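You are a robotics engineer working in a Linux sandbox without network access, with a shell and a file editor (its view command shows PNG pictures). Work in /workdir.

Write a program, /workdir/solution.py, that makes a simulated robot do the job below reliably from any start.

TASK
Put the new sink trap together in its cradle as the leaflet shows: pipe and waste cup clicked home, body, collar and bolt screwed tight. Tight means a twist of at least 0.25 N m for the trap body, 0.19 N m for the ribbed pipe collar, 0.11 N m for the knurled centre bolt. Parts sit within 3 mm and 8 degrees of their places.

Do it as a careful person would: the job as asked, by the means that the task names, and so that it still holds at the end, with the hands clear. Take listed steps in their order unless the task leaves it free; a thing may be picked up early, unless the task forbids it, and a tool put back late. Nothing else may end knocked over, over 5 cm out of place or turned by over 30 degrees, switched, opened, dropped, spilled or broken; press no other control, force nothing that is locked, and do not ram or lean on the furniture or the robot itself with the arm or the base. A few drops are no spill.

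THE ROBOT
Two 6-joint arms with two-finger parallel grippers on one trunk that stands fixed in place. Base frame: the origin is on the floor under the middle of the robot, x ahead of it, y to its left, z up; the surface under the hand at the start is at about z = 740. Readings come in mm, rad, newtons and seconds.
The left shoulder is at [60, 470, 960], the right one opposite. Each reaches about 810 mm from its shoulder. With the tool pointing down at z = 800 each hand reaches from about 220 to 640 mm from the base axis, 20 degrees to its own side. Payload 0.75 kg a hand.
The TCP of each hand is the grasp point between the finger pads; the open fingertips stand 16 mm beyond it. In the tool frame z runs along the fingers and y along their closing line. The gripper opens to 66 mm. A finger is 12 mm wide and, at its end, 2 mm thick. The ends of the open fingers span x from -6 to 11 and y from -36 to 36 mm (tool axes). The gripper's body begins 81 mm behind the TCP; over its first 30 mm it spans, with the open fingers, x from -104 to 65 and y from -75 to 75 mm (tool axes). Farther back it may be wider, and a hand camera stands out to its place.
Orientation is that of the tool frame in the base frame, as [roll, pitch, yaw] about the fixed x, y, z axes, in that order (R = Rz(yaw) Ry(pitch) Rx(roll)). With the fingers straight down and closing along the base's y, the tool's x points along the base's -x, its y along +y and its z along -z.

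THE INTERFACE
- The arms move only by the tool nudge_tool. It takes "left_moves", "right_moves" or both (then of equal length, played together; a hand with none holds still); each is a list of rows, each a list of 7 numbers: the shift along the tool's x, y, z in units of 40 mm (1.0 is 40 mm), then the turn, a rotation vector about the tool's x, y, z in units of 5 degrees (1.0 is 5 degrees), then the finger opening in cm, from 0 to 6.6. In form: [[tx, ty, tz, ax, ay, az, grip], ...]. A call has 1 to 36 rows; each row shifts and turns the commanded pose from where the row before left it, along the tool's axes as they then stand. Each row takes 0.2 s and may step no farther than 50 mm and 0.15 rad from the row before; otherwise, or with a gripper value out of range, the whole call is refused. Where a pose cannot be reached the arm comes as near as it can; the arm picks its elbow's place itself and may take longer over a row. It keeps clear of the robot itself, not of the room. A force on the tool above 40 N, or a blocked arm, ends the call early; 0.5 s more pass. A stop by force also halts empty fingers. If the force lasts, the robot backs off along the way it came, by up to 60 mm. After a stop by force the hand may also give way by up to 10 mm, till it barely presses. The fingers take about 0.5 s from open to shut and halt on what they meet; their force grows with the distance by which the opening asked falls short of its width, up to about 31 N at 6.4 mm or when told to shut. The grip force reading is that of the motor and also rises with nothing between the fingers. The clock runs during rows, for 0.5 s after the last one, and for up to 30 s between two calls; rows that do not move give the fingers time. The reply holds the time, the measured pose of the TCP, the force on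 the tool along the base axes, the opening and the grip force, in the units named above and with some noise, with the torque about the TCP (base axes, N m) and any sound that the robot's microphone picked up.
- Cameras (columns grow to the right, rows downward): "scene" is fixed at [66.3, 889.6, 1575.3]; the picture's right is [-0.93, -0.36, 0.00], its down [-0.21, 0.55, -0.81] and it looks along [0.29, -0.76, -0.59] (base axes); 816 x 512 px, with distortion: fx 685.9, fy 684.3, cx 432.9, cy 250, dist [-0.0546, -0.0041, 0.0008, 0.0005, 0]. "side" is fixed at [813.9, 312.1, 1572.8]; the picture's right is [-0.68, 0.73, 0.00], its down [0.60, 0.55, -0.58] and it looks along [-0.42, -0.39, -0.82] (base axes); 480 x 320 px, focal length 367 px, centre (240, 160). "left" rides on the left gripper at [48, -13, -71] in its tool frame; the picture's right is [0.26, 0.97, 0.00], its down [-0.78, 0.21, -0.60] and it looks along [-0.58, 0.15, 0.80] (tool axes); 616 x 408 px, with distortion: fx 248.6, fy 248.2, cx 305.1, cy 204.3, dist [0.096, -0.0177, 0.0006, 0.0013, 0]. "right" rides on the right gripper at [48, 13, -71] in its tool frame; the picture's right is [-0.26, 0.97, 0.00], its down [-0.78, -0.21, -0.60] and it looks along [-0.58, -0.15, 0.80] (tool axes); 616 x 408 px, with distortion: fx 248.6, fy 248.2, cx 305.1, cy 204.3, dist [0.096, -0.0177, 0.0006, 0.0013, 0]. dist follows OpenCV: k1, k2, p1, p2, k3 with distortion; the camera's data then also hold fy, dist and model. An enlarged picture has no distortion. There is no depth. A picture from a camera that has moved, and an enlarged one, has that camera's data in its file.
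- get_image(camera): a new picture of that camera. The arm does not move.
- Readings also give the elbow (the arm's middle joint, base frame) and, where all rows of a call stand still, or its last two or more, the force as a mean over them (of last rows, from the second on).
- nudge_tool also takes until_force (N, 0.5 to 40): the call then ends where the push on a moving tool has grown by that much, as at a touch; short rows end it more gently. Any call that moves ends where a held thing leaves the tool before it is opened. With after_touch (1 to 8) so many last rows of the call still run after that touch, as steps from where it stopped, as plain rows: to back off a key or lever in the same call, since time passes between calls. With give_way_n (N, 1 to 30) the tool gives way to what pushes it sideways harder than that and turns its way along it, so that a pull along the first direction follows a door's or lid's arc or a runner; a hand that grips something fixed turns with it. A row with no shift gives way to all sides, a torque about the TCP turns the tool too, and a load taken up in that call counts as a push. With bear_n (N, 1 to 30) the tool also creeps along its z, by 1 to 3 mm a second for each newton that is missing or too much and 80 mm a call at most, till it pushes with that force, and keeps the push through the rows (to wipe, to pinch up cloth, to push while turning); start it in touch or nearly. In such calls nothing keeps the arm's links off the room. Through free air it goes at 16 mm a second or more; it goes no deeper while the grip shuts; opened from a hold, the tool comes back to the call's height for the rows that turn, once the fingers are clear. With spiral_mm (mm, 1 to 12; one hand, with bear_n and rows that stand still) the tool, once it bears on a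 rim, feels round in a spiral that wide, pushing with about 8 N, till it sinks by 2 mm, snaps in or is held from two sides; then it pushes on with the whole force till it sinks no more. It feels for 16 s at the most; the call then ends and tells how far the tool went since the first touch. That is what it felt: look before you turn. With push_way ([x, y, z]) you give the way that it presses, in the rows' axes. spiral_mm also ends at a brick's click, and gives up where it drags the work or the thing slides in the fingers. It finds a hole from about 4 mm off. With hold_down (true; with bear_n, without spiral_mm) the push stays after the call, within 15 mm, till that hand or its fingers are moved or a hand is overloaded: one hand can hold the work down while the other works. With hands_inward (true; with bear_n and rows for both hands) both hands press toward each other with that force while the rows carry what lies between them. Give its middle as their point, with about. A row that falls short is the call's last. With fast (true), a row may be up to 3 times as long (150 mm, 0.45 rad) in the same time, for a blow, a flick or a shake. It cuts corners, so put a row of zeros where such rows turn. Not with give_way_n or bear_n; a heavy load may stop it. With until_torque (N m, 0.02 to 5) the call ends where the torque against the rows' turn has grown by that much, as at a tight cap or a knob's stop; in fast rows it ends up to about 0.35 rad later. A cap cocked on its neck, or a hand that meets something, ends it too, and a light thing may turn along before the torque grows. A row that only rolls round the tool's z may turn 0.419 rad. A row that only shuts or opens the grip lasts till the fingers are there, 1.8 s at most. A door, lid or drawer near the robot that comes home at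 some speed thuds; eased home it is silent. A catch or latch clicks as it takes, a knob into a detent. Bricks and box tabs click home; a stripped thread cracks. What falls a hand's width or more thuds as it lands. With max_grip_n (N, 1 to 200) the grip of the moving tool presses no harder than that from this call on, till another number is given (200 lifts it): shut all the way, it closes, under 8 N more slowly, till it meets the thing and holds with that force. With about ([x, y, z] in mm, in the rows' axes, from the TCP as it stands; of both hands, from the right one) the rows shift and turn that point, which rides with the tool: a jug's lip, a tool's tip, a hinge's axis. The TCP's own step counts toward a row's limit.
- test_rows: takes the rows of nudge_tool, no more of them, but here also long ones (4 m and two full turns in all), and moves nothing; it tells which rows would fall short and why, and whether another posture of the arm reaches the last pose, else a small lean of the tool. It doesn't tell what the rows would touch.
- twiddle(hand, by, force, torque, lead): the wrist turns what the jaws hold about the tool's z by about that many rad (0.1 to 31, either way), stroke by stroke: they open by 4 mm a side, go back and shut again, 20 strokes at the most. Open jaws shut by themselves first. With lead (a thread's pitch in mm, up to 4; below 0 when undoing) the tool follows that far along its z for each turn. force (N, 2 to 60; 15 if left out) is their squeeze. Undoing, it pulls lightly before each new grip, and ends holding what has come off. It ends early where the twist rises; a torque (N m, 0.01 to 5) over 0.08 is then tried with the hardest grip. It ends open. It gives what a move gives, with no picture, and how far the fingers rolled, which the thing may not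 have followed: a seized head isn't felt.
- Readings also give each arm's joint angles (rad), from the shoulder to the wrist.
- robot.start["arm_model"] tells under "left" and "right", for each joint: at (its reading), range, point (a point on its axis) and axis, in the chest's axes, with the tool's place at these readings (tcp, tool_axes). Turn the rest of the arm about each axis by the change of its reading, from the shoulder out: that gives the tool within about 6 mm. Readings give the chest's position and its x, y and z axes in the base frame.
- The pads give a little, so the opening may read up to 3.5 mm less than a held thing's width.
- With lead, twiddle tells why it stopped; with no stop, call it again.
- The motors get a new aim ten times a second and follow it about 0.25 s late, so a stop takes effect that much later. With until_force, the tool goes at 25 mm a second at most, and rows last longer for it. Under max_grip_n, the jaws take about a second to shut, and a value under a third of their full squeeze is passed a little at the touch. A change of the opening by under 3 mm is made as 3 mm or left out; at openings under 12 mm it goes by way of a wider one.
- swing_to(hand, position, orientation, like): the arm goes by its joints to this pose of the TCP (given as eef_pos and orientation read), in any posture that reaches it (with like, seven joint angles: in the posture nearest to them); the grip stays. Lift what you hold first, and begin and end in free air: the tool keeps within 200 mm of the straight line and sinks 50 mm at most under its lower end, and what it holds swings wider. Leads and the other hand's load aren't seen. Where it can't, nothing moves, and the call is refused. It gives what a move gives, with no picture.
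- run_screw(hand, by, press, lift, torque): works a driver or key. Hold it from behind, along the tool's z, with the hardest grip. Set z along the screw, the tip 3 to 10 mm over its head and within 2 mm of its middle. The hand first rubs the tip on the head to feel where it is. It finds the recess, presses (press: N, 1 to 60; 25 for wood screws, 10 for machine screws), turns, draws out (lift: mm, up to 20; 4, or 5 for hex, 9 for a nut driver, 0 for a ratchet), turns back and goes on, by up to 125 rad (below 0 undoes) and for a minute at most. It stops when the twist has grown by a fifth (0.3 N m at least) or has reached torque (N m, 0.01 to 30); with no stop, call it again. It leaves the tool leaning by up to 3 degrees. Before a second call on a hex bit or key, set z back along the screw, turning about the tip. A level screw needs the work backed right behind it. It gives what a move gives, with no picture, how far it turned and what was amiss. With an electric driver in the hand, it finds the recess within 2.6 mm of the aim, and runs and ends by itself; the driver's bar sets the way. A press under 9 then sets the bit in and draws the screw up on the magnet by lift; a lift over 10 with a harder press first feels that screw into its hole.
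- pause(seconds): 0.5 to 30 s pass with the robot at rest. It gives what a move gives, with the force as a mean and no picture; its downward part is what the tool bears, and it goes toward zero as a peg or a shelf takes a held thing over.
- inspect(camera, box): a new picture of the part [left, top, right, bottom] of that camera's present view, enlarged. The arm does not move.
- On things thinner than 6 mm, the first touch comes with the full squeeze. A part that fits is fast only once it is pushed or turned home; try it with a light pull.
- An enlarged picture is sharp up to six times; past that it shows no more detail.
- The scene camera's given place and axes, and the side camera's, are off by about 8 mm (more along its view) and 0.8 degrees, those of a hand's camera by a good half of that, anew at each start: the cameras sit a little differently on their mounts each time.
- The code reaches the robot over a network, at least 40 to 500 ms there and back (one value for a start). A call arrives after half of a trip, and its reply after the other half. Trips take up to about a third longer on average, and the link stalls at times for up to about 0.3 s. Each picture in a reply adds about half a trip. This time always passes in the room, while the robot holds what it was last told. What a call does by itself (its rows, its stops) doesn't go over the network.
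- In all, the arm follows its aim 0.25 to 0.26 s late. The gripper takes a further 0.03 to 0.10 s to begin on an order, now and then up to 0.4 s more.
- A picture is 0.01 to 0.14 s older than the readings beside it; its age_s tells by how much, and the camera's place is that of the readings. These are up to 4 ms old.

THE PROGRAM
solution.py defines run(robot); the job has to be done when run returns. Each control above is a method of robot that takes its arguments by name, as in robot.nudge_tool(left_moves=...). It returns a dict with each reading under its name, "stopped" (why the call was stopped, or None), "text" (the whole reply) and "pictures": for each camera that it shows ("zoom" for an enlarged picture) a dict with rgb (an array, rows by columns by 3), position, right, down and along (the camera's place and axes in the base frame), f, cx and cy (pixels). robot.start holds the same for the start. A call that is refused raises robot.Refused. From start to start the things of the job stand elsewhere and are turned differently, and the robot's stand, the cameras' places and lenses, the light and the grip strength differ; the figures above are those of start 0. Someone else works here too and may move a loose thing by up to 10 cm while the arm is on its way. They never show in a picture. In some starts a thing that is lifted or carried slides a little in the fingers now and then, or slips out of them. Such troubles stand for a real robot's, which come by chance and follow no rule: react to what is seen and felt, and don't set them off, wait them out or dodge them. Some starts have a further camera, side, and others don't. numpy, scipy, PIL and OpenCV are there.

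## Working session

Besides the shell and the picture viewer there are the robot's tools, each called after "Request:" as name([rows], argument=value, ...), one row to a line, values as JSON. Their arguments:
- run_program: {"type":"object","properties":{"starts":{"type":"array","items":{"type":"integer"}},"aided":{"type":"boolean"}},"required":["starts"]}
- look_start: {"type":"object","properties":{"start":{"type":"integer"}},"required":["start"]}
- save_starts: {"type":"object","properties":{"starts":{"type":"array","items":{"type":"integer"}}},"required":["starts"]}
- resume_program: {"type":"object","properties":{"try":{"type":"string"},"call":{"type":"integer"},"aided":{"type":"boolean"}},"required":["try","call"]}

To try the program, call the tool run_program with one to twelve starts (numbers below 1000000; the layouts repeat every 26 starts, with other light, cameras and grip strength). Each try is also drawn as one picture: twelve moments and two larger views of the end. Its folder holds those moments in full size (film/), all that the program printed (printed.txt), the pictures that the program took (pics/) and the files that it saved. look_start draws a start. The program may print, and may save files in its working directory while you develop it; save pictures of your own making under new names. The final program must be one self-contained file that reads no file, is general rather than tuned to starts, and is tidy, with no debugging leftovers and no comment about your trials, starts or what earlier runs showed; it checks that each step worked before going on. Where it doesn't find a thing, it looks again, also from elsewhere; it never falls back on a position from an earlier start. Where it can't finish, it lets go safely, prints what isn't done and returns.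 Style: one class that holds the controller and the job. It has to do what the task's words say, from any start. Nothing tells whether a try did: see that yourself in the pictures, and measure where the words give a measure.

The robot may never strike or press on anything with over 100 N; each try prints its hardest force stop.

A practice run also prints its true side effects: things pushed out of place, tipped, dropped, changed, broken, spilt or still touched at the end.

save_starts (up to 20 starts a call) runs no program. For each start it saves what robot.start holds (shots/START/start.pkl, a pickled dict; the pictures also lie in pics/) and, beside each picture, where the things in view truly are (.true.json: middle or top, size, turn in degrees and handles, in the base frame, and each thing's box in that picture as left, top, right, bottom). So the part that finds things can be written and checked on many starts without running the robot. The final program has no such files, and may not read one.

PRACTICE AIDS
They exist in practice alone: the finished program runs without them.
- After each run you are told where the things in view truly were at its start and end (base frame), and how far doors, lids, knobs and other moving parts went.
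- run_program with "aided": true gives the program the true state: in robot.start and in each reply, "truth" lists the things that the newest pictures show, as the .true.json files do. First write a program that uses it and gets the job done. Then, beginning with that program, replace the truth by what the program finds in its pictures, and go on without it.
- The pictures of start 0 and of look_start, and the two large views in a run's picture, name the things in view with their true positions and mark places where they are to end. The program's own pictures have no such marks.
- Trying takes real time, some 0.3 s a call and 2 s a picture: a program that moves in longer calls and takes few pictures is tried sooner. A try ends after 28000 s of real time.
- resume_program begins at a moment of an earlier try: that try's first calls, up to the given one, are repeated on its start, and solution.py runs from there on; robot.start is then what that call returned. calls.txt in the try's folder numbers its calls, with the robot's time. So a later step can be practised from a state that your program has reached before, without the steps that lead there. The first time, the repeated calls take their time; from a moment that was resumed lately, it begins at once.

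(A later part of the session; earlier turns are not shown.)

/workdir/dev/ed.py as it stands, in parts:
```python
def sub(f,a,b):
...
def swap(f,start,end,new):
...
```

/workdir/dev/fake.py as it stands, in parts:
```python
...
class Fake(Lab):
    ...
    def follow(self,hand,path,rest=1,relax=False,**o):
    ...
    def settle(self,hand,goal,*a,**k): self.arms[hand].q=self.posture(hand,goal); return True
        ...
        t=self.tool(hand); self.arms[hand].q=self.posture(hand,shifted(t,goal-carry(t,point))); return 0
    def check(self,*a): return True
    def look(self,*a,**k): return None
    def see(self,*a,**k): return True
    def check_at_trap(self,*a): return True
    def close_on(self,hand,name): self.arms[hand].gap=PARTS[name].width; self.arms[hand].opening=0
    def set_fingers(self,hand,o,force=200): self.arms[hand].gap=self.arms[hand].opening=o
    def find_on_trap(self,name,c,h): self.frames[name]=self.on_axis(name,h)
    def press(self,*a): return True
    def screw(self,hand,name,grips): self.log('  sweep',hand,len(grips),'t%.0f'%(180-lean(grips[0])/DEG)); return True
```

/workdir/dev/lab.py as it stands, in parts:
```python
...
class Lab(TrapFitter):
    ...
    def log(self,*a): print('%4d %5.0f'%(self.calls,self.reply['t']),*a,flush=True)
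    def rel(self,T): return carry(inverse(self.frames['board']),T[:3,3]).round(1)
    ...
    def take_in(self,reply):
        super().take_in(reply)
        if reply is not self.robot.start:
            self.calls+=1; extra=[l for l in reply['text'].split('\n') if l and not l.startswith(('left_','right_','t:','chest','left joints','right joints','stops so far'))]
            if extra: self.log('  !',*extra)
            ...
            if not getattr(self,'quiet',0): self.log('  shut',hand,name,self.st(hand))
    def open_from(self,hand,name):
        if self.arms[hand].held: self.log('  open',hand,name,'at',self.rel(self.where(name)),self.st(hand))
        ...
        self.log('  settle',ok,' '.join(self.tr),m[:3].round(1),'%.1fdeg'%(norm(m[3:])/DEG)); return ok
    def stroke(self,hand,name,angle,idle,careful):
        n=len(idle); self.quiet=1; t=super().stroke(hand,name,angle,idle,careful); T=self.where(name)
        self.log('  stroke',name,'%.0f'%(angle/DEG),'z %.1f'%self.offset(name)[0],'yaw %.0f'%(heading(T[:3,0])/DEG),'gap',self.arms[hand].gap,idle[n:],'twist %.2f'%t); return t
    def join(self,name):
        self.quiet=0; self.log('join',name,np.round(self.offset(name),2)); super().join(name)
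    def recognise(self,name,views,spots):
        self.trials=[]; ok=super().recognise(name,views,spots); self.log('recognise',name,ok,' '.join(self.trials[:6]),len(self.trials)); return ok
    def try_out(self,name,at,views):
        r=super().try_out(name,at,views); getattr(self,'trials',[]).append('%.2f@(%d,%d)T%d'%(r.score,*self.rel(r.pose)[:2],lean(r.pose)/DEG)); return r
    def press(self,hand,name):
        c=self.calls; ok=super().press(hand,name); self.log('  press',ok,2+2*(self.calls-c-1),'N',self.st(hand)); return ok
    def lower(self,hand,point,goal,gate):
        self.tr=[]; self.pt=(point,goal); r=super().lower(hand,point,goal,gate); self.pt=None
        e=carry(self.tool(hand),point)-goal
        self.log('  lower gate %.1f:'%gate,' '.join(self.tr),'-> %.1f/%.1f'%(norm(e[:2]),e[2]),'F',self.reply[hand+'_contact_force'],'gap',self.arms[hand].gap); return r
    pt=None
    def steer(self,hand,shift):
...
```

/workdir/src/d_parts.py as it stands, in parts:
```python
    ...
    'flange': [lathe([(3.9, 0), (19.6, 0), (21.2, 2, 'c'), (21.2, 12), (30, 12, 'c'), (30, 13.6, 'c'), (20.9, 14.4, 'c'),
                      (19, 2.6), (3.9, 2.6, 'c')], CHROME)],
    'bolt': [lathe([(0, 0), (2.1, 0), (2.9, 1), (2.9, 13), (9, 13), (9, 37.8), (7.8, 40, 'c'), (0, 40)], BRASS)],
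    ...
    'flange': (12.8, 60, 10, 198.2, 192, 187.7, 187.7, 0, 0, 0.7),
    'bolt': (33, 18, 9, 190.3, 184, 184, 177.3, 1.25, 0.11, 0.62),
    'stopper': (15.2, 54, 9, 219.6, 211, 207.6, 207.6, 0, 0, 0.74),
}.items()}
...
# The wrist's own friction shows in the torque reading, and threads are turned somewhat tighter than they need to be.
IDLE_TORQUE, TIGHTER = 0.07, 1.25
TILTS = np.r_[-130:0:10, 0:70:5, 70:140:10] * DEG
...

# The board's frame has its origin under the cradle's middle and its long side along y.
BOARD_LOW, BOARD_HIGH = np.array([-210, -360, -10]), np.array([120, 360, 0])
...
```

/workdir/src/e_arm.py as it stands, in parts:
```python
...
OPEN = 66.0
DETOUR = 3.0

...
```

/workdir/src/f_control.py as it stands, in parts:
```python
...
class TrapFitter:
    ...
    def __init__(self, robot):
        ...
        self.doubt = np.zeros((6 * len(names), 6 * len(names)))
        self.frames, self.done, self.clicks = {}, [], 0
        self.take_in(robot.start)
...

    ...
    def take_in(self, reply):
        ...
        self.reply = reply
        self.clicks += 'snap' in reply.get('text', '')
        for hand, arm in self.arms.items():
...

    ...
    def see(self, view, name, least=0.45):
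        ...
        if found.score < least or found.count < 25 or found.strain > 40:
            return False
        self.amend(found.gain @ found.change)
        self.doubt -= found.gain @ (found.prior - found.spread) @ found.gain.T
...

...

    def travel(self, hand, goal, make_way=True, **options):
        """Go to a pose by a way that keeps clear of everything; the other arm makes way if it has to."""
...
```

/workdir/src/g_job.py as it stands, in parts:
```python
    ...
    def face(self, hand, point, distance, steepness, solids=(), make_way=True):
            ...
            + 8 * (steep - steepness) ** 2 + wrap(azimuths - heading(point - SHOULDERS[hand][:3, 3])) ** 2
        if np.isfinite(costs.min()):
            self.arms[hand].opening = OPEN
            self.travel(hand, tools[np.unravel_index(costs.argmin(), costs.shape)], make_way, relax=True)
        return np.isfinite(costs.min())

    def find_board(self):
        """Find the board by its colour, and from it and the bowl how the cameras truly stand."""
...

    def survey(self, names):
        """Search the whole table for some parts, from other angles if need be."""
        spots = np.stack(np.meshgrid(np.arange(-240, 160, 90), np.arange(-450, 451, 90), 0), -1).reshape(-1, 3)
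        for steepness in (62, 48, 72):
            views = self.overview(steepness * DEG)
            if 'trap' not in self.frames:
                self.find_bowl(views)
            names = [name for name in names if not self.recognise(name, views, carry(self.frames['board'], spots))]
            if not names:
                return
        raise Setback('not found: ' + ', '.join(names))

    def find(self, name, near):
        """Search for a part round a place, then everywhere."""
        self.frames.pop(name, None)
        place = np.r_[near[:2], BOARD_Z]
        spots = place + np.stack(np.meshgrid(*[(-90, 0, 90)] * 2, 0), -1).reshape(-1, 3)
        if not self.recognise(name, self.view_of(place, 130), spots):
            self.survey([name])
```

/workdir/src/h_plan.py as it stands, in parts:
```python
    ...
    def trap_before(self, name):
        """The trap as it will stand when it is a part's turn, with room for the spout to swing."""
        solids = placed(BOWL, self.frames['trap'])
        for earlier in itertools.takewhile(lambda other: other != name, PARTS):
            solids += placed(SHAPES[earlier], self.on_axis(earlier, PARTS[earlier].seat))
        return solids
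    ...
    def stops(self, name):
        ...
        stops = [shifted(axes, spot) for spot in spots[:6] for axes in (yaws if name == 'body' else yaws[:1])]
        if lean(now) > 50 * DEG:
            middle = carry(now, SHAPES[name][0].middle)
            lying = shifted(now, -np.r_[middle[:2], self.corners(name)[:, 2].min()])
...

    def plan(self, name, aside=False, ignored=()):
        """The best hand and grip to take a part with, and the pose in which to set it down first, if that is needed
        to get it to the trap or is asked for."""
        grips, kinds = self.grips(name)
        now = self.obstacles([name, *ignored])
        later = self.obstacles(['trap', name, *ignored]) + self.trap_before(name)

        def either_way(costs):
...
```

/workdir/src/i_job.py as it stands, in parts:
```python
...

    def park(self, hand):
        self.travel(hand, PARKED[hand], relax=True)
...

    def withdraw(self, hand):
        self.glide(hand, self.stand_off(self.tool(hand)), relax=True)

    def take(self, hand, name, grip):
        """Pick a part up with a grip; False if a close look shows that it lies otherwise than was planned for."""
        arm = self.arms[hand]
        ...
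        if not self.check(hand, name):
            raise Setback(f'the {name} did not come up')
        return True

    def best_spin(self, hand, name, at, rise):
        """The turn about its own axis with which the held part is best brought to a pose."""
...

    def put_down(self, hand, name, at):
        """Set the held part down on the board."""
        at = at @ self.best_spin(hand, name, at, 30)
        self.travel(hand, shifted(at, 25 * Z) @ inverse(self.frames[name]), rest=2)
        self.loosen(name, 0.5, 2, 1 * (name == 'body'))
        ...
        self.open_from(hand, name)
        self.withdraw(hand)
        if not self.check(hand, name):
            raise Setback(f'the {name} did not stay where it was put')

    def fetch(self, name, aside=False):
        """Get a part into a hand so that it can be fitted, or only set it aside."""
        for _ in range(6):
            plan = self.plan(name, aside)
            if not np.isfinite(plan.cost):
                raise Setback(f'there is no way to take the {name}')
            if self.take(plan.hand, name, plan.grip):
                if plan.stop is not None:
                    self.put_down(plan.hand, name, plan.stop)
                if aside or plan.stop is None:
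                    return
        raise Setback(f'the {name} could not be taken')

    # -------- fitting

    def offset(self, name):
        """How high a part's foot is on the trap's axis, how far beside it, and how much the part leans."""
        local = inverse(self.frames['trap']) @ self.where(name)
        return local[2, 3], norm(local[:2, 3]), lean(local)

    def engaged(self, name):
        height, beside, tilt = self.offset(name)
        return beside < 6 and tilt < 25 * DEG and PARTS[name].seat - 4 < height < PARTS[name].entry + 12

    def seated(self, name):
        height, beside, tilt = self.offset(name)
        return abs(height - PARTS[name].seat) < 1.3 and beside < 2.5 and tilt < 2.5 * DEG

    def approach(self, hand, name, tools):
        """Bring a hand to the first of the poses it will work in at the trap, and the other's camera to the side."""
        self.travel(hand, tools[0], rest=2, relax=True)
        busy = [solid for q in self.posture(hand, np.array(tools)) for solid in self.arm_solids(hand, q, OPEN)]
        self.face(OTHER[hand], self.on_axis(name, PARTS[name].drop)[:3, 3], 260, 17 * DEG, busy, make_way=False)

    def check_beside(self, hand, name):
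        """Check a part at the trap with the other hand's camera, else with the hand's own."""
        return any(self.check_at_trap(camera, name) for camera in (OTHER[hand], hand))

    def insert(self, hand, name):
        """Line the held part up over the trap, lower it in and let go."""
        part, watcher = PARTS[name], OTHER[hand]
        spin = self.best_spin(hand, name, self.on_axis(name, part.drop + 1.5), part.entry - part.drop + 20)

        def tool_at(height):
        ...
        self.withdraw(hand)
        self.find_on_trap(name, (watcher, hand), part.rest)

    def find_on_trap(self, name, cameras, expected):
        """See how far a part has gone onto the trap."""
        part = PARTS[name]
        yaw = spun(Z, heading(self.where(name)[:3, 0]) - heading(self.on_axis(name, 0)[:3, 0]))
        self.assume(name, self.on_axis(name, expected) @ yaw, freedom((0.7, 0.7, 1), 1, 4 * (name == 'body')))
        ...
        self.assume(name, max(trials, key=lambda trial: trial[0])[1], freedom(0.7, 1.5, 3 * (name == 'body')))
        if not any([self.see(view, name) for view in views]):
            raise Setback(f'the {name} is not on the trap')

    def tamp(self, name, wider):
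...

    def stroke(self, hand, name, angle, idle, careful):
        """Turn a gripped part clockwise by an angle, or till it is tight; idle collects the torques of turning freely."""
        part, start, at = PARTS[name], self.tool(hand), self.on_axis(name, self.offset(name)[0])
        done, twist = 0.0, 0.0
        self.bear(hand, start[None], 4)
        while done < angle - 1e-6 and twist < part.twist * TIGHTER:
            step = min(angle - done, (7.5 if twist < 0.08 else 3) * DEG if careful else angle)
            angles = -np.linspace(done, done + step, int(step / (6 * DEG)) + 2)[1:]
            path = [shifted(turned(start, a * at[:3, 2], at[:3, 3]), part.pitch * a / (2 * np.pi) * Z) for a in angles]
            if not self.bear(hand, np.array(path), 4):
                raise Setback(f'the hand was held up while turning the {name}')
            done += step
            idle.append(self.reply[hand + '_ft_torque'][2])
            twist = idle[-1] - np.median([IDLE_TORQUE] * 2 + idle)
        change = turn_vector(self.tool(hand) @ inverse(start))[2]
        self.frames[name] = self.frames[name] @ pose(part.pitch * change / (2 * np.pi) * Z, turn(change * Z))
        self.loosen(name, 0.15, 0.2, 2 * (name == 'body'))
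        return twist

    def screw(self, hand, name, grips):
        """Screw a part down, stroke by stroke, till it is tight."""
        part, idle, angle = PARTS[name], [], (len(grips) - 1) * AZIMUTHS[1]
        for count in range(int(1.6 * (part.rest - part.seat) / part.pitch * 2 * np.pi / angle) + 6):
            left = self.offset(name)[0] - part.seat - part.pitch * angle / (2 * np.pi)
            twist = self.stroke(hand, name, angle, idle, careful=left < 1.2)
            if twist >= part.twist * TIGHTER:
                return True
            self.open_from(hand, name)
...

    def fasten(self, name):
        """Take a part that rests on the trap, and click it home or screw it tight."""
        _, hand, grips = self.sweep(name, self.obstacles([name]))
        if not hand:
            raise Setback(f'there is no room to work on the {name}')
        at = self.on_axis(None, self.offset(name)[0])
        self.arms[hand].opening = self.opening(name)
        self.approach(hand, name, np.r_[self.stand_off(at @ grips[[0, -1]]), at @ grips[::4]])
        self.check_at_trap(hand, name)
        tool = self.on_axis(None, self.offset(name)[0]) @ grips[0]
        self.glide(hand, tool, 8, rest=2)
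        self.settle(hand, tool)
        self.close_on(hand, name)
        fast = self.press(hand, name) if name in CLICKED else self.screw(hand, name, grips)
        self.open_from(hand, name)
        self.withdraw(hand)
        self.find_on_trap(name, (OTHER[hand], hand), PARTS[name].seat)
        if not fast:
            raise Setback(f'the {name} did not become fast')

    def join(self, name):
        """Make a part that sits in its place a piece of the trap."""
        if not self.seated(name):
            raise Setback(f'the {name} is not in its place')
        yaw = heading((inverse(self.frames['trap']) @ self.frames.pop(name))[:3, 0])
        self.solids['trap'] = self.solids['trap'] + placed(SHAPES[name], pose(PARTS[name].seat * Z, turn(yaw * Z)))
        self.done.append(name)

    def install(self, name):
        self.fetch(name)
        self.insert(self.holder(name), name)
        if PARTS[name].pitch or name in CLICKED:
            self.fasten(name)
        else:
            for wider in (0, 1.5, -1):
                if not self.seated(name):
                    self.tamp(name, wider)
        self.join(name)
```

```bash
cd /workdir; python - <<'E'
import sys; sys.path.insert(0,'dev')
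from ed import *
sub('src/d_parts.py',"190.3, 184, 184, 177.3, 1.25,","189.7, 183.5, 182.6, 176.7, 1,")
sub('src/d_parts.py',"""                      (19, 2.6), (3.9, 2.6, 'c')]""","""                      (19, 2), (3.9, 2, 'c')]""")
sub('src/d_parts.py',"'stopper': (15.2, 54, 9, 219.6, 211, 207.6, 207.6,","'stopper': (15.2, 54, 9, 216.7, 208, 204.7, 204.7,")
sub('src/d_parts.py',"TILTS = ","SEARCH_ORDER = ('seal', 'washer', 'body', 'cup', 'pipe', 'collar', 'bolt', 'gasket', 'flange', 'stopper')\nTILTS = ")
swap('src/f_control.py',"    def travel(",None,'''    def way_to(self, hand, goal):
        """The shortest of some ways to a pose that keeps well clear of everything, or else the clearest, and how clear
        it is: 0 is well clear, and -1 only just."""
        start, end = self.arms[hand].q, self.posture(hand, goal)
        ends = self.room(hand, np.array([start, end]))
        ends[1, -1] = max(ends[1, -1], 15)

        def raised(q, up, back):
            tool = self.tool(hand, q)
            inward = unit((SHOULDERS[hand][:3, 3] - tool[:3, 3]) * (1, 1, 0))
            return np.clip(self.posture(hand, shifted(tool, up * Z + back * inward)), LOWEST, HIGHEST)

        def route(corners):
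            path = []
            for a, b in zip(corners, corners[1:]):
                tools = links(np.linspace(a, b, 12))[6][:, :3, 3]
                count = int(max(norm(np.diff(tools, axis=0)).sum() / 26, np.abs(b - a).max() / 0.1)) + 1
                path.append(np.linspace(a, b, count + 1)[1:])
            return np.concatenate(path)

        lifts = ((0, 0), (50, 0), (100, 0), (170, 20), (250, 50), (60, 100), (160, 150), (280, 180))
        routes = sorted((route([start] + [raised(q, *lift) for q, lift in zip((start, end), pair) if any(lift)] + [end])
                         for pair in itertools.product(lifts, lifts)), key=len)
        best, best_path = -np.inf, None
        for path in routes:
            places = self.tool(hand, np.r_[[start], path])[:, :3, 3]
            wanted = np.minimum(30, np.minimum(ends[0] + 0.2 * norm(places[1:] - places[0])[:, None],
                                               ends[1] + 0.2 * norm(places[1:] - places[-1])[:, None]))
            spare = ((self.room(hand, path) - wanted) / (4 + 0.45 * np.maximum(wanted, 0))).min()
            if spare > best:
                best, best_path = spare, path
            if best > -0.1:
                break
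        return best_path, best

    def reach(self, hand, goal, make_way=True, **options):
        """Go to a pose if there is a clear way to it; the other arm may have to make way."""
        path, spare = self.way_to(hand, goal)
        other = OTHER[hand]
        if make_way and spare < -0.1 and norm(self.tool(other)[:3, 3] - PARKED[other][:3, 3]) > 20:
            self.reach(other, PARKED[other], make_way=False, relax=True)
            path, spare = self.way_to(hand, goal)
        if spare > -1 and not self.follow(hand, path, **options):
            raise Setback('the arm was held up on its way')
        return spare > -1

    def travel(self, hand, goal, **options):
        if not self.reach(hand, goal, **options):
            raise Setback('there is no free way for the arm')
''')
swap('src/g_job.py',"        if np.isfinite(costs.min()):\n            self.arms","    def find_board(",'''        self.arms[hand].opening = OPEN
        return any(self.reach(hand, tools.reshape(-1, 4, 4)[k], make_way, relax=True)
                   for k in np.argsort(costs, None)[:40:10] if np.isfinite(costs.flat[k]))

''')
swap('src/g_job.py',"    def survey(",None,'''    def survey(self, names):
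        """Search the whole table for some parts, from other angles if need be."""
        spots = np.stack(np.meshgrid(np.arange(-240, 160, 90), np.arange(-450, 451, 90), 0), -1).reshape(-1, 3)
        for steepness in (62, 48, 72):
            views = self.overview(steepness * DEG)
            if 'trap' not in self.frames:
                self.find_bowl(views)
            names = [name for name in names if not self.recognise(name, views, carry(self.frames['board'], spots))]
            if not names:
                return

    def find(self, name):
        """Search for a part round where it was last, then everywhere."""
        if name in self.frames:
            place = np.r_[self.frames.pop(name)[:2, 3], BOARD_Z]
            spots = place + np.stack(np.meshgrid(*[(-90, 0, 90)] * 2, 0), -1).reshape(-1, 3)
            self.recognise(name, self.view_of(place, 130), spots)
        if name not in self.frames:
            self.survey([name])
''')
sub('src/h_plan.py',"""    def plan(self, name, aside=False, ignored=()):
        \"\"\"The best hand and grip to take a part with, and the pose in which to set it down first, if that is needed
        to get it to the trap or is asked for.\"\"\"
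        grips, kinds = self.grips(name)
        now = self.obstacles([name, *ignored])
        later = self.obstacles(['trap', name, *ignored]) + self.trap_before(name)
""","""    def plan(self, name, aside=False, ignored=(), ahead=False):
        \"\"\"The best hand and grip to take a part with, now or ahead at its turn, and the pose in which to set it down
        first, if that is needed to get it to the trap or is asked for.\"\"\"
        grips, kinds = self.grips(name)
        later = self.obstacles(['trap', name, *ignored]) + self.trap_before(name)
        now = later if ahead else self.obstacles([name, *ignored])
""")
sub('src/h_plan.py',"""        for earlier in itertools.takewhile(lambda other: other != name, PARTS):
""","""        for earlier in parts_before(name):
""")
sub('src/h_plan.py',"when it is a part's turn, with room for the spout to swing.","when it is a part's turn.")
sub('src/h_plan.py',"        if lean(now) > 50 * DEG:\n","        if lean(now) > (20 if self.holder(name) else 50) * DEG:\n")
sub('src/d_parts.py',"# The board's frame has","""

def parts_before(name):
    return list(PARTS)[:list(PARTS).index(name)]


# The board's frame has""")
t=open('src/d_parts.py').read().replace("DEG\n\n\n\ndef parts_before","DEG\n\n\ndef parts_before"); open('src/d_parts.py','w').write(t)

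f='src/i_job.py'
swap(f,"    def park(","    def check(","")
swap(f,"    def open_from(","    def withdraw(",'''    def release(self, hand):
        """Note that a hand no longer holds its part."""
        arm = self.arms[hand]
        name, at = arm.held, self.where(arm.held)
        arm.held, self.solids[name] = None, SHAPES[name]
        self.assume(name, at, freedom(1.5, 3, 2 * (name == 'body')))

    def open_from(self, hand, name):
        """Ease off and let go of a part."""
        arm = self.arms[hand]
        if arm.held:
            self.release(hand)
        self.bear(hand, self.tool(hand)[None], 0)
        self.set_fingers(hand, 13 if name in BY_THE_WALL else self.opening(name))
        arm.aim = arm.q + slack(arm.q, arm.sides)

''')
swap(f,"    def best_spin(","    def put_down(",'''    def placing(self, hand, name, at=None):
        """The turn about its own axis with which the held part is best brought to a pose or onto the trap, and what
        speaks against it."""
        part, rise = PARTS[name], 30
        if at is None:
            at, rise = self.on_axis(name, part.drop + 1.5), part.entry - part.drop + 20
        spins = spun(Z, np.r_[0, 3, -3] * DEG if name == 'body' else AZIMUTHS)
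        costs = self.handling_costs(hand, name, at, spins @ inverse(self.frames[name]), self.obstacles(), rise, leniency=3)
        best = 0 if name == 'body' and np.isfinite(costs[0]) else costs.argmin()
        return Record(spin=spins[best], cost=costs[best])

''')
swap(f,"    def put_down(","        self.travel(hand, shifted(at, 25",'''    def put_down(self, hand, name, planned=None):
        """Set the held part down on the board, in the pose planned for it or in the one that suits best."""
        at = planned
        if at is None or not np.isfinite(self.placing(hand, name, at).cost):
            at = min(self.stops(name), key=lambda stop: self.placing(hand, name, stop).cost, default=None)
        if at is None or not np.isfinite(self.placing(hand, name, at).cost):
            raise Setback(f'there is no place for the {name}')
        at = at @ self.placing(hand, name, at).spin
''')
swap(f,"    def fetch(","    # -------- fitting",'''    def fetch(self, name, aside=False):
        """Get a part into a hand so that it can be fitted, or only set it aside."""
        stop = None
        for _ in range(10):
            hand = self.holder(name)
            if hand and not aside and stop is None and np.isfinite(self.placing(hand, name).cost):
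                return
            if hand:
                self.put_down(hand, name, stop)
                if aside:
                    return
            if name not in self.frames:
                raise Setback(f'the {name} is not to be found')
            plan = self.plan(name, aside)
            if plan.cost > HARD and not aside and self.unblock(name, plan.cost):
                continue
            if not np.isfinite(plan.cost):
                raise Setback(f'there is no way to take the {name}')
            stop = plan.stop
            self.take(plan.hand, name, plan.grip)
        raise Setback(f'the {name} could not be taken')

    def set_aside(self, name):
        self.persist(name, lambda: self.fetch(name, aside=True))

    def unblock(self, name, cost):
        """Set aside a neighbour that makes a part hard to handle, if there is one."""
        places = np.array([self.where(thing)[:2, 3] for thing in (name, 'trap')])
        for other in self.things(but=[name, 'trap']):
            if norm(self.where(other)[:2, 3] - places).min() < 130 and \\
                    self.plan(name, ignored=[other]).cost < cost - 2 * DETOUR and self.plan(other, aside=True).cost < cost:
                self.set_aside(other)
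                return True
        return False

    def clear_the_way(self):
        """While the trap is still low, set aside what the spout would hit and what would be hard to get at later."""
        for name in list(PARTS)[2:]:
            if name in self.frames:
                corners = carry(inverse(self.frames['trap']), self.corners(name))
                hit = ((norm(corners[:, :2]) < 74) & (corners[:, 2] > 55)).any()
                cost = np.inf if hit else self.plan(name, ignored=parts_before(name), ahead=True).cost
                if cost > HARD and self.plan(name, aside=True).cost < cost - DETOUR:
                    self.set_aside(name)

''')
sub('src/e_arm.py',"DETOUR = 3.0","# What speaks against setting a part down on its way, and from where on a plan counts as hard.\nDETOUR, HARD = 3.0, 11.0")
sub(f,'''"""Pick a part up with a grip; False if a close look shows that it lies otherwise than was planned for."""''','''"""Pick a part up with a grip, unless a close look shows that it lies otherwise than was planned for."""''')
sub(f,"                return False\n            self.glide(hand, self.stand_off","                return\n            self.glide(hand, self.stand_off")
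sub(f,"did not come up')\n        return True\n","did not come up')\n")
swap(f,"    def approach(","    def check_beside(",'''    def approach(self, hand, name, tools, steady=False):
        """Bring a hand to the first of the poses it will work in at the trap. The other hand watches from the side,
        or holds the cup steady."""
        self.travel(hand, tools[0], rest=2, relax=True)
        busy = [solid for q in self.posture(hand, np.array(tools)) for solid in self.arm_solids(hand, q, OPEN)]
        if steady:
            self.hold_cup(OTHER[hand], busy)
        else:
            self.face(OTHER[hand], self.on_axis(name, PARTS[name].drop)[:3, 3], 260, 17 * DEG, busy, make_way=False)

    def hold_cup(self, hand, busy):
        """Grip the cup from the side, since it would turn along with the bolt."""
        grips, kinds = self.grips('cup')
        solids = self.obstacles(['trap']) + self.trap_before('cup') + busy

        def tools():
            return self.on_axis('cup', PARTS['cup'].seat - 2) @ grips

        costs = kinds + self.handling_costs(hand, 'cup', self.on_axis('cup', PARTS['cup'].seat - 2), grips, solids, 0)
        if not np.isfinite(costs.min()):
            raise Setback('there is no room to hold the cup')
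        best = np.unravel_index(costs.argmin(), costs.shape)
        self.arms[hand].opening = OPEN
        self.travel(hand, self.stand_off(tools()[best]), make_way=False, rest=2)
        self.look_at_trap(hand, 'trap')
        self.glide(hand, tools()[best], 8, rest=2)
        self.settle(hand, tools()[best])
        self.close_on(hand, 'cup')
        self.follow(hand, self.arms[hand].q[None], rest=0, relax=True)

''')
sub(f,"""        spin = self.best_spin(hand, name, self.on_axis(name, part.drop + 1.5), part.entry - part.drop + 20)
""","""        spin = self.placing(hand, name).spin
""")
sub(f,"""        self.find_on_trap(name, (watcher, hand), part.rest)
""","""        self.confirm(hand, name, part.rest)
""")
swap(f,"    def find_on_trap(","        part = PARTS[name]\n        yaw",'''    def confirm(self, hand, name, expected):
        if not self.find_on_trap(name, (OTHER[hand], hand), expected):
            raise Setback(f'the {name} is not on the trap')

    def find_on_trap(self, name, cameras, expected, least=0.45):
        """Whether a part is on the trap, and how far it has gone onto it."""
''')
sub(f,"""        if not any([self.see(view, name) for view in views]):
            raise Setback(f'the {name} is not on the trap')
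""","""        return any([self.see(view, name, least) for view in views]) and self.engaged(name)
""")
sub(f,"""        self.withdraw(hand)
        self.find_on_trap(name, (OTHER[hand], hand), part.seat)
""","""        self.withdraw(hand)
        self.confirm(hand, name, part.seat)
""")
swap(f,"    def press(","    def stroke(",'''    def press(self, hand):
        """Push a gripped part home, a little harder each time, till it clicks."""
        goal = shifted(self.tool(hand), -1.5 * Z)
        for force in range(4, 28, 2):
            self.bear(hand, np.array([goal, goal]), force)
            if self.clicked:
                break
        self.bear(hand, np.array([goal, goal]), np.array([force / 2, 1]))
        return self.clicked

''')
sub('src/f_control.py',"self.frames, self.done, self.clicks = {}, [], 0","self.frames, self.done, self.clicked, self.fast = {}, [], False, False")
sub('src/f_control.py',"self.clicks += 'snap' in","self.clicked |= 'snap' in")
swap(f,"    def stroke(","        change = turn_vector(",'''    def stroke(self, hand, name, angle, idle, careful):
        """Turn a gripped part clockwise by an angle; whether two readings in a row showed it tight on the way.
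        Idle collects the torques of turning freely."""
        part, start, at = PARTS[name], self.tool(hand), self.on_axis(name, self.offset(name)[0])
        done, twists, enough = 0.0, [0.0, 0.0], part.twist + SURPLUS
        self.bear(hand, start[None], 4)
        while (done < angle - 1e-6 or twists[-1] > enough) and min(twists[-2:]) <= enough:
            step = (0.5 if twists[-1] > enough else 3 if twists[-1] > 0.08 else 7.5) * DEG if careful else angle - done
            angles = -np.linspace(done, done + step, int(step / (6 * DEG)) + 2)[1:]
            path = [shifted(turned(start, a * at[:3, 2], at[:3, 3]), part.pitch * a / (2 * np.pi) * Z) for a in angles]
            if not self.bear(hand, np.array(path), 4):
                raise Setback(f'the hand was held up while turning the {name}')
            done += step
            torque = self.reply[hand + '_ft_torque'][2]
            twists.append(torque - np.median(idle))
            if twists[-1] < 0.06:
                idle.append(torque)
''')
sub(f,"        return twist\n","        return min(twists[-2:]) > enough\n")
sub(f,"part, idle, angle = PARTS[name], [], ","part, idle, angle = PARTS[name], [IDLE_TORQUE] * 2, ")
sub(f,"""            twist = self.stroke(hand, name, angle, idle, careful=left < 1.2)
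            if twist >= part.twist * TIGHTER:
""","""            if self.stroke(hand, name, angle, idle, careful=left < 0.4 + 0.27 * part.pitch):
""")
sub('src/d_parts.py',"IDLE_TORQUE, TIGHTER = 0.07, 1.25","IDLE_TORQUE, SURPLUS = 0.07, 0.05")
swap(f,"    def fasten(",None,'''    def fasten(self, name):
        """Take a part that rests on the trap, and click it home or screw it tight."""
        _, hand, grips = self.sweep(name, self.obstacles([name]))
        if not hand:
            raise Setback(f'there is no room to work on the {name}')
        at, steady = self.on_axis(None, self.offset(name)[0]), name == 'bolt'
        self.arms[hand].opening = self.opening(name)
        self.approach(hand, name, np.r_[self.stand_off(at @ grips[[0, -1]]), at @ grips[::3]], steady)
        self.check_at_trap(hand, name)
        tool = self.on_axis(None, self.offset(name)[0]) @ grips[0]
        self.glide(hand, tool, 8, rest=2)
        self.settle(hand, tool)
        self.close_on(hand, name)
        self.fast = self.press(hand) if name in CLICKED else self.screw(hand, name, grips)
        for busy, thing in [(hand, name), (OTHER[hand], 'cup')][:1 + steady]:
            self.open_from(busy, thing)
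            self.withdraw(busy)
        self.confirm(hand, name, PARTS[name].seat)
        if not self.fast:
            raise Setback(f'the {name} did not become fast')

    def join(self, name):
        """Make a part that sits in its place a piece of the trap."""
        if not self.seated(name):
            self.fast = self.clicked
            raise Setback(f'the {name} is not in its place')
        yaw = heading((inverse(self.frames['trap']) @ self.frames.pop(name))[:3, 0])
        self.solids['trap'] = self.solids['trap'] + placed(SHAPES[name], pose(PARTS[name].seat * Z, turn(yaw * Z)))
        self.done.append(name)
        self.fast = self.clicked = False

    def install(self, name):
        """Do whatever is still to be done about a part."""
        if name not in self.frames or self.holder(name) or not self.engaged(name):
            self.fast = self.clicked = False
            self.fetch(name)
            self.insert(self.holder(name), name)
        if name in TAMPING:
            for wider in (0, 1.5, -1):
                if not self.seated(name):
                    self.tamp(name, wider)
        elif not self.fast:
            self.fasten(name)
        self.join(name)

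    # -------- setbacks, and the job as a whole

    def back_off(self, hand):
        """Let go of what a hand doesn't carry, and draw it back from whatever it is close to."""
        arm = self.arms[hand]
        if arm.held and arm.gap < max(PARTS[arm.held].width - 8, 1):
            self.release(hand)
        if not arm.held and arm.opening == 0:
            self.bear(hand, self.tool(hand)[None], 0)
            self.set_fingers(hand, arm.gap + 12)
        if self.room(hand, arm.q[None]).min() < 15:
            tool = self.tool(hand)
            self.glide(hand, shifted(tool, 35 * Z) if arm.held else self.stand_off(tool), relax=True)

    def regain(self, hand, name):
        """Place a part anew that may have slid in the fingers; if it can't be made out there, lay it on the board."""
        for shift, tilt in ((2, 5), (4, 12), (8, 25)):
            self.loosen(name, shift, tilt, tilt * (name == 'body'))
            if self.check(hand, name):
                return
        for stop in sorted(self.stops(name), key=lambda stop: self.placing(hand, name, stop).cost)[:3]:
            if self.reach(hand, shifted(stop, 15 * Z) @ self.placing(hand, name, stop).spin @ inverse(self.frames[name])):
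                self.open_from(hand, name)
                self.withdraw(hand)
                return

    def recover(self, name):
        """Get the hands clear after a setback, and see where the part in question is now."""
        for hand in HANDS:
            self.back_off(hand)
        if self.holder(name):
            self.regain(self.holder(name), name)
        if self.holder(name):
            return
        if name in self.frames and name not in self.done and parts_before(name) == self.done and self.offset(name)[1] < 60:
            last = self.frames[name]
            for hand, steepness in zip(HANDS, (20, 35)):
                self.face(hand, self.on_axis(name, PARTS[name].drop)[:3, 3], 260, steepness * DEG)
            if self.find_on_trap(name, HANDS, PARTS[name].rest, PARTS[name].clear - 0.08):
                return
            self.frames[name] = last
        self.find(name)

    def persist(self, name, step):
        """Take a step with a part, and try again from wherever a setback leaves it."""
        for attempt in range(8):
            try:
                if attempt:
                    self.recover(name)
                return step()
            except (Setback, self.robot.Refused) as setback:
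                print(f'Setback: {setback}.')
        raise Setback(f'the {name} could not be dealt with')

    def stand_down(self):
        """Put down what is held, and take the hands clear."""
        for hand, arm in self.arms.items():
            try:
                self.back_off(hand)
                if arm.held:
                    self.put_down(hand, arm.held)
                self.travel(hand, PARKED[hand], relax=True)
            except (Setback, self.robot.Refused) as setback:
                print(f'The {hand} hand is not parked: {setback}.')

    def work(self):
        try:
            self.find_board()
            self.survey(SEARCH_ORDER)
            self.clear_the_way()
            for name in PARTS:
                self.persist(name, lambda: self.install(name))
        except (Setback, self.robot.Refused) as setback:
            print(f'Giving up: {setback}.')
        self.stand_down()
        missing = [name for name in PARTS if name not in self.done]
        print('Not done: ' + ', '.join(missing) + '.' if missing else 'The trap is put together.')


def run(robot):
    TrapFitter(robot).work()
''')
# lab
swap('dev/lab.py',"    def stroke(","    def join(",'''    def stroke(self,hand,name,angle,idle,careful):
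        self.quiet=1; self.tz=[]; t=super().stroke(hand,name,angle,idle,careful); T=self.where(name)
        self.log('  stroke',name,'%.0f'%(angle/DEG),'z %.1f'%self.offset(name)[0],'yaw %.0f'%(heading(T[:3,0])/DEG),'gap',self.arms[hand].gap,' '.join('%d'%round(100*r[hand+'_ft_torque'][2]) for r in self.tz[1:]),'idle %.2f'%np.median(idle),t); self.tz=None; return t
    tz=None; clicked=fast=False
    def install(self,name):
        self.quiet=0; self.tries=getattr(self,'tries',0)+1; self.save('at_%04d_%s.pkl'%(self.calls,name)); self.log('=====',name); super().install(name)
    def recover(self,name):
        self.save('at_%04d_%s_recover.pkl'%(self.calls,name)); self.log('RECOVER',name); super().recover(name)
    def set_aside(self,name): self.log('ASIDE',name); super().set_aside(name)
    def hold_cup(self,hand,busy):
        super().hold_cup(hand,busy); self.log('  hold',hand,self.tool(hand)[:3,2])
    def reach(self,hand,goal,*a,**k):
        ok=super().reach(hand,goal,*a,**k)
        if not ok: self.log('  NOWAY',hand,self.rel(goal))
        return ok
''')
sub('dev/lab.py',"""    def press(self,hand,name):
        c=self.calls; ok=super().press(hand,name);""","""    def press(self,hand):
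        c=self.calls; ok=super().press(hand);""")
sub('dev/lab.py',"        super().take_in(reply)\n","        super().take_in(reply)\n        if self.tz is not None: self.tz.append(reply)\n")
swap('dev/res.py',"def go(",None,'''def logged(L,job):
    out=sys.stdout; sys.stdout=open('log.txt','w'); t=time.process_time()
    try: job(L)
    except Setback as e: L.log('SETBACK',e); print('SETBACK',e)
    finally: sys.stdout.close(); sys.stdout=out
    lines=open('log.txt').read().split('\\n')
    print(len(L.done),'done;',' '.join(l[:60] for l in lines if l.startswith(('Setback','SETBACK','Giving','The left','The right')))[:500],'cpu %d'%(time.process_time()-t))
def go(robot,pattern,job): logged(Lab.resume(robot,pick(robot,pattern)),job)
def whole(robot): logged(Lab(robot),Lab.work)
def rest(L):
    for name in PARTS:
        if name not in L.done: L.persist(name,lambda:L.install(name))
    L.stand_down()
''')
sub('dev/fake.py',"def find_on_trap(self,name,c,h): self.frames[name]=self.on_axis(name,h)","def find_on_trap(self,name,c,h,*a): self.frames[name]=self.on_axis(name,h); return True\n    def look_at_trap(self,*a): pass\n    def save(self,*a): pass\n    def bear(self,*a,**k): return True")
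E
cat > /tmp/t4.py <<'E'
import sys; sys.path.insert(0,'/workdir/dev')
from fake import *
L=Fake.resume(None,'/workdir/runs/056_start10/before_bolt.pkl')
L.frames['bolt']=pose(L.frames['bolt'][:3,3])
L.install('bolt'); L.install('stopper')
E
python /tmp/t4.py; cat > solution.py <<'E'
import sys; sys.path.insert(0,'/workdir/dev')
from res import *
def job(L):
    L.frames['bolt']=pose(L.frames['bolt'][:3,3]); rest(L)
def run(robot): go(robot,'056_*/before_bolt.pkl',job)
E
```

```text
 536   783 ===== bolt
 536   783 plan bolt (False,) {} right 4.0 t55
 543   783   open right bolt at [ -1.6  -1.8 183.8] gap 66.0 gf 0 F [1.9, 3.4, 0.9] Tz 0.00 tcp [ -5.1  -6.5 224.4]Traceback (most recent call last):
  File "/tmp/t4.py", line 5, in <module>
    L.install('bolt'); L.install('stopper')
    ~~~~~~~~~^^^^^^^^
  File "/workdir/dev/lab.py", line 59, in install
    self.quiet=0; self.tries=getattr(self,'tries',0)+1; self.save('at_%04d_%s.pkl'%(self.calls,name)); self.log('=====',name); super().install(name)
                                                                                                                               ~~~~~~~~~~~~~~~^^^^^^
  File "/tmp/all_src_1000.py", line 1797, in install
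    self.fasten(name)
    ~~~~~~~~~~~^^^^^^
  File "/tmp/all_src_1000.py", line 1762, in fasten
    self.approach(hand, name, np.r_[self.stand_off(at @ grips[[0, -1]]), at @ grips[::3]], steady)
    ~~~~~~~~~~~~~^^^^^^^^^^^^^^^^^^^^^^^^^^^^^^^^^^^^^^^^^^^^^^^^^^^^^^^^^^^^^^^^^^^^^^^^^^^^^^^^^
  File "/tmp/all_src_1000.py", line 1587, in approach
    self.hold_cup(OTHER[hand], busy)
    ~~~~~~~~~~~~~^^^^^^^^^^^^^^^^^^^
  File "/workdir/dev/lab.py", line 64, in hold_cup
    super().hold_cup(hand,busy); self.log('  hold',hand,self.tool(hand)[:3,2])
    ~~~~~~~~~~~~~~~~^^^^^^^^^^^
  File "/tmp/all_src_1000.py", line 1601, in hold_cup
    raise Setback('there is no room to hold the cup')
common.Setback: there is no room to hold the cup
```

```bash
cd /workdir; ls; wc -l src/*; cat dev/bundle.py; cat dev/res.py; cat dev/fake.py
```

```text
dev
old
pics
runs
shots
solution.py
src
start0
   98 src/a_geom.py
  248 src/b_vision.py
  183 src/c_fit.py
   92 src/d_parts.py
  127 src/e_arm.py
  405 src/f_control.py
  150 src/g_job.py
  115 src/h_plan.py
  462 src/i_job.py
 1880 total
from common import *
def bundle(fn,p,psig,groups,iters=8,widths=(.9,.7,.5,.4,.3,.25,.2,.2),verbose=True,spacing=1.2):
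    """groups: Record(pose,loose,centre,views=[(view,arg)],others)"""
    p=np.array(p,float); p0=p.copy(); psig=np.array(psig,float)*np.ones(len(p)); free=np.nonzero(psig>0)[0]
    for g in groups:
        if not hasattr(g,'base'): g.base=g.pose; 
        g.about=carry(g.base,g.centre)
        g.state=np.linalg.lstsq(g.loose,np.r_[carry(g.pose,g.centre)-g.about,turn_vector(g.pose[:3,:3]@g.base[:3,:3].T)],rcond=1e-6)[0]
    for it in range(iters):
        w=widths[min(it,len(widths)-1)]; n=len(free); N=n+6*len(groups)
        H=np.eye(N); b=np.r_[-(p-p0)[free]/psig[free],np.concatenate([-g.state for g in groups])]
        for gi,g in enumerate(groups):
            g.pose=moved(g.base,g.loose@g.state,g.about); pivot=carry(g.pose,g.centre); sc=[]; rs=[]
            for v,arg in g.views:
                oth=getattr(v,'others',())
                size=pixel_size(v,getattr(g,'near',pivot)); e=outline(placed(fn(p,arg),g.pose),v,spacing,oth)
                if len(e.points)<5: continue
                J=np.zeros((len(e.points),n))
                for k,i in enumerate(free):
                    for eps in (1e-4,-1e-4,1e-6,-1e-6):
                        q=p.copy(); q[i]+=eps; e2=outline(placed(fn(q,arg),g.pose),v,spacing,oth)
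                        if len(e2.points)==len(e.points) and np.abs(e2.points-e.points).max()<.05:
                            J[:,k]=((e2.pixels-e.pixels)*e.across).sum(1)/eps*psig[i]; break
                step=max(.8,.55*w/size); st,sl=edge_strength(v,e,step,6)
                l,m,r=sl[:,:-2],sl[:,1:-1],sl[:,2:]; peak=(m>=l)&(m>r)
                where=np.arange(-5,6)+np.where(peak,(l-r)/np.minimum(2*(l-2*m+r),-1e-6),0)
                votes=peak*st[:,1:-1]*np.sqrt(m/(sl.max(1,keepdims=True)+1e-6))*np.exp(-.5*(where/1.6)**2); pk=votes.argmax(1); rows=np.arange(len(pk))
                t=votes[rows,pk]; d=where[rows,pk]
                A=np.c_[J,(motion(v,e,pivot)*e.across[...,None]).sum(1)@g.loose]/step
                idx=np.r_[np.arange(n),n+6*gi+np.arange(6)]
                H[np.ix_(idx,idx)]+=A.T@(A*t[:,None]); b[idx]+=A.T@(t*d)
                sc.append(t.mean()); rs.append(np.sqrt((t*d*d).sum()/t.sum())*step)
            g.score=np.mean(sc); g.rms=np.mean(rs)
        x=np.linalg.solve(H,b); p[free]+=x[:n]*psig[free]
        for gi,g in enumerate(groups): g.state=g.state+x[n+6*gi:n+6*gi+6]; g.pose=moved(g.base,g.loose@g.state,g.about)
    sd=np.zeros(len(p)); sd[free]=np.sqrt(np.diag(np.linalg.inv(H))[:n])*psig[free]
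    if verbose: print('p',p,'\nsd',sd,'\nscore',np.array([g.score for g in groups]),'\nrms',np.array([g.rms for g in groups]))
    return p
"""Resume helper: picks the saved state whose joint readings match robot.start."""
from lab import *
def pick(robot,pattern):
    best=None
    for f in glob.glob('/workdir/runs/'+pattern):
        d=pickle.load(open(f,'rb')); r=d['reply']
        e=sum(np.abs(np.array(r[h+'_eef_pos'])-robot.start[h+'_eef_pos']).sum() for h in HANDS)+abs(r['t']-robot.start['t'])*.01
        if best is None or e<best[0]: best=e,f
    print('resume',best); return best[1]
def logged(L,job):
    out=sys.stdout; sys.stdout=open('log.txt','w'); t=time.process_time()
    try: job(L)
    except Setback as e: L.log('SETBACK',e); print('SETBACK',e)
    finally: sys.stdout.close(); sys.stdout=out
    lines=open('log.txt').read().split('\n')
    print(len(L.done),'done;',' '.join(l[:60] for l in lines if l.startswith(('Setback','SETBACK','Giving','The left','The right')))[:500],'cpu %d'%(time.process_time()-t))
def go(robot,pattern,job): logged(Lab.resume(robot,pick(robot,pattern)),job)
def whole(robot): logged(Lab(robot),Lab.work)
def rest(L):
    for name in PARTS:
        if name not in L.done: L.persist(name,lambda:L.install(name))
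    L.stand_down()
"""A stand-in for planning tests: moves succeed exactly, pictures always agree."""
from lab import *
class Fake(Lab):
    def play(self,hand,aims,**o):
        self.calls+=1; return True
    def follow(self,hand,path,rest=1,relax=False,**o):
        arm=self.arms[hand]; arm.q=path[-1]; arm.gap=arm.opening if not arm.held else arm.gap; self.calls+=1; self.path=path; return True
    def settle(self,hand,goal,*a,**k): self.arms[hand].q=self.posture(hand,goal); return True
    def lower(self,hand,point,goal,gate):
        t=self.tool(hand); self.arms[hand].q=self.posture(hand,shifted(t,goal-carry(t,point))); return 0
    def check(self,*a): return True
    def look(self,*a,**k): return None
    def see(self,*a,**k): return True
    def check_at_trap(self,*a): return True
    def close_on(self,hand,name): self.arms[hand].gap=PARTS[name].width; self.arms[hand].opening=0
    def set_fingers(self,hand,o,force=200): self.arms[hand].gap=self.arms[hand].opening=o
    def find_on_trap(self,name,c,h,*a): self.frames[name]=self.on_axis(name,h); return True
    def look_at_trap(self,*a): pass
    def save(self,*a): pass
    def bear(self,*a,**k): return True
    def press(self,*a): return True
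    def screw(self,hand,name,grips): self.log('  sweep',hand,len(grips),'t%.0f'%(180-lean(grips[0])/DEG)); return True
```

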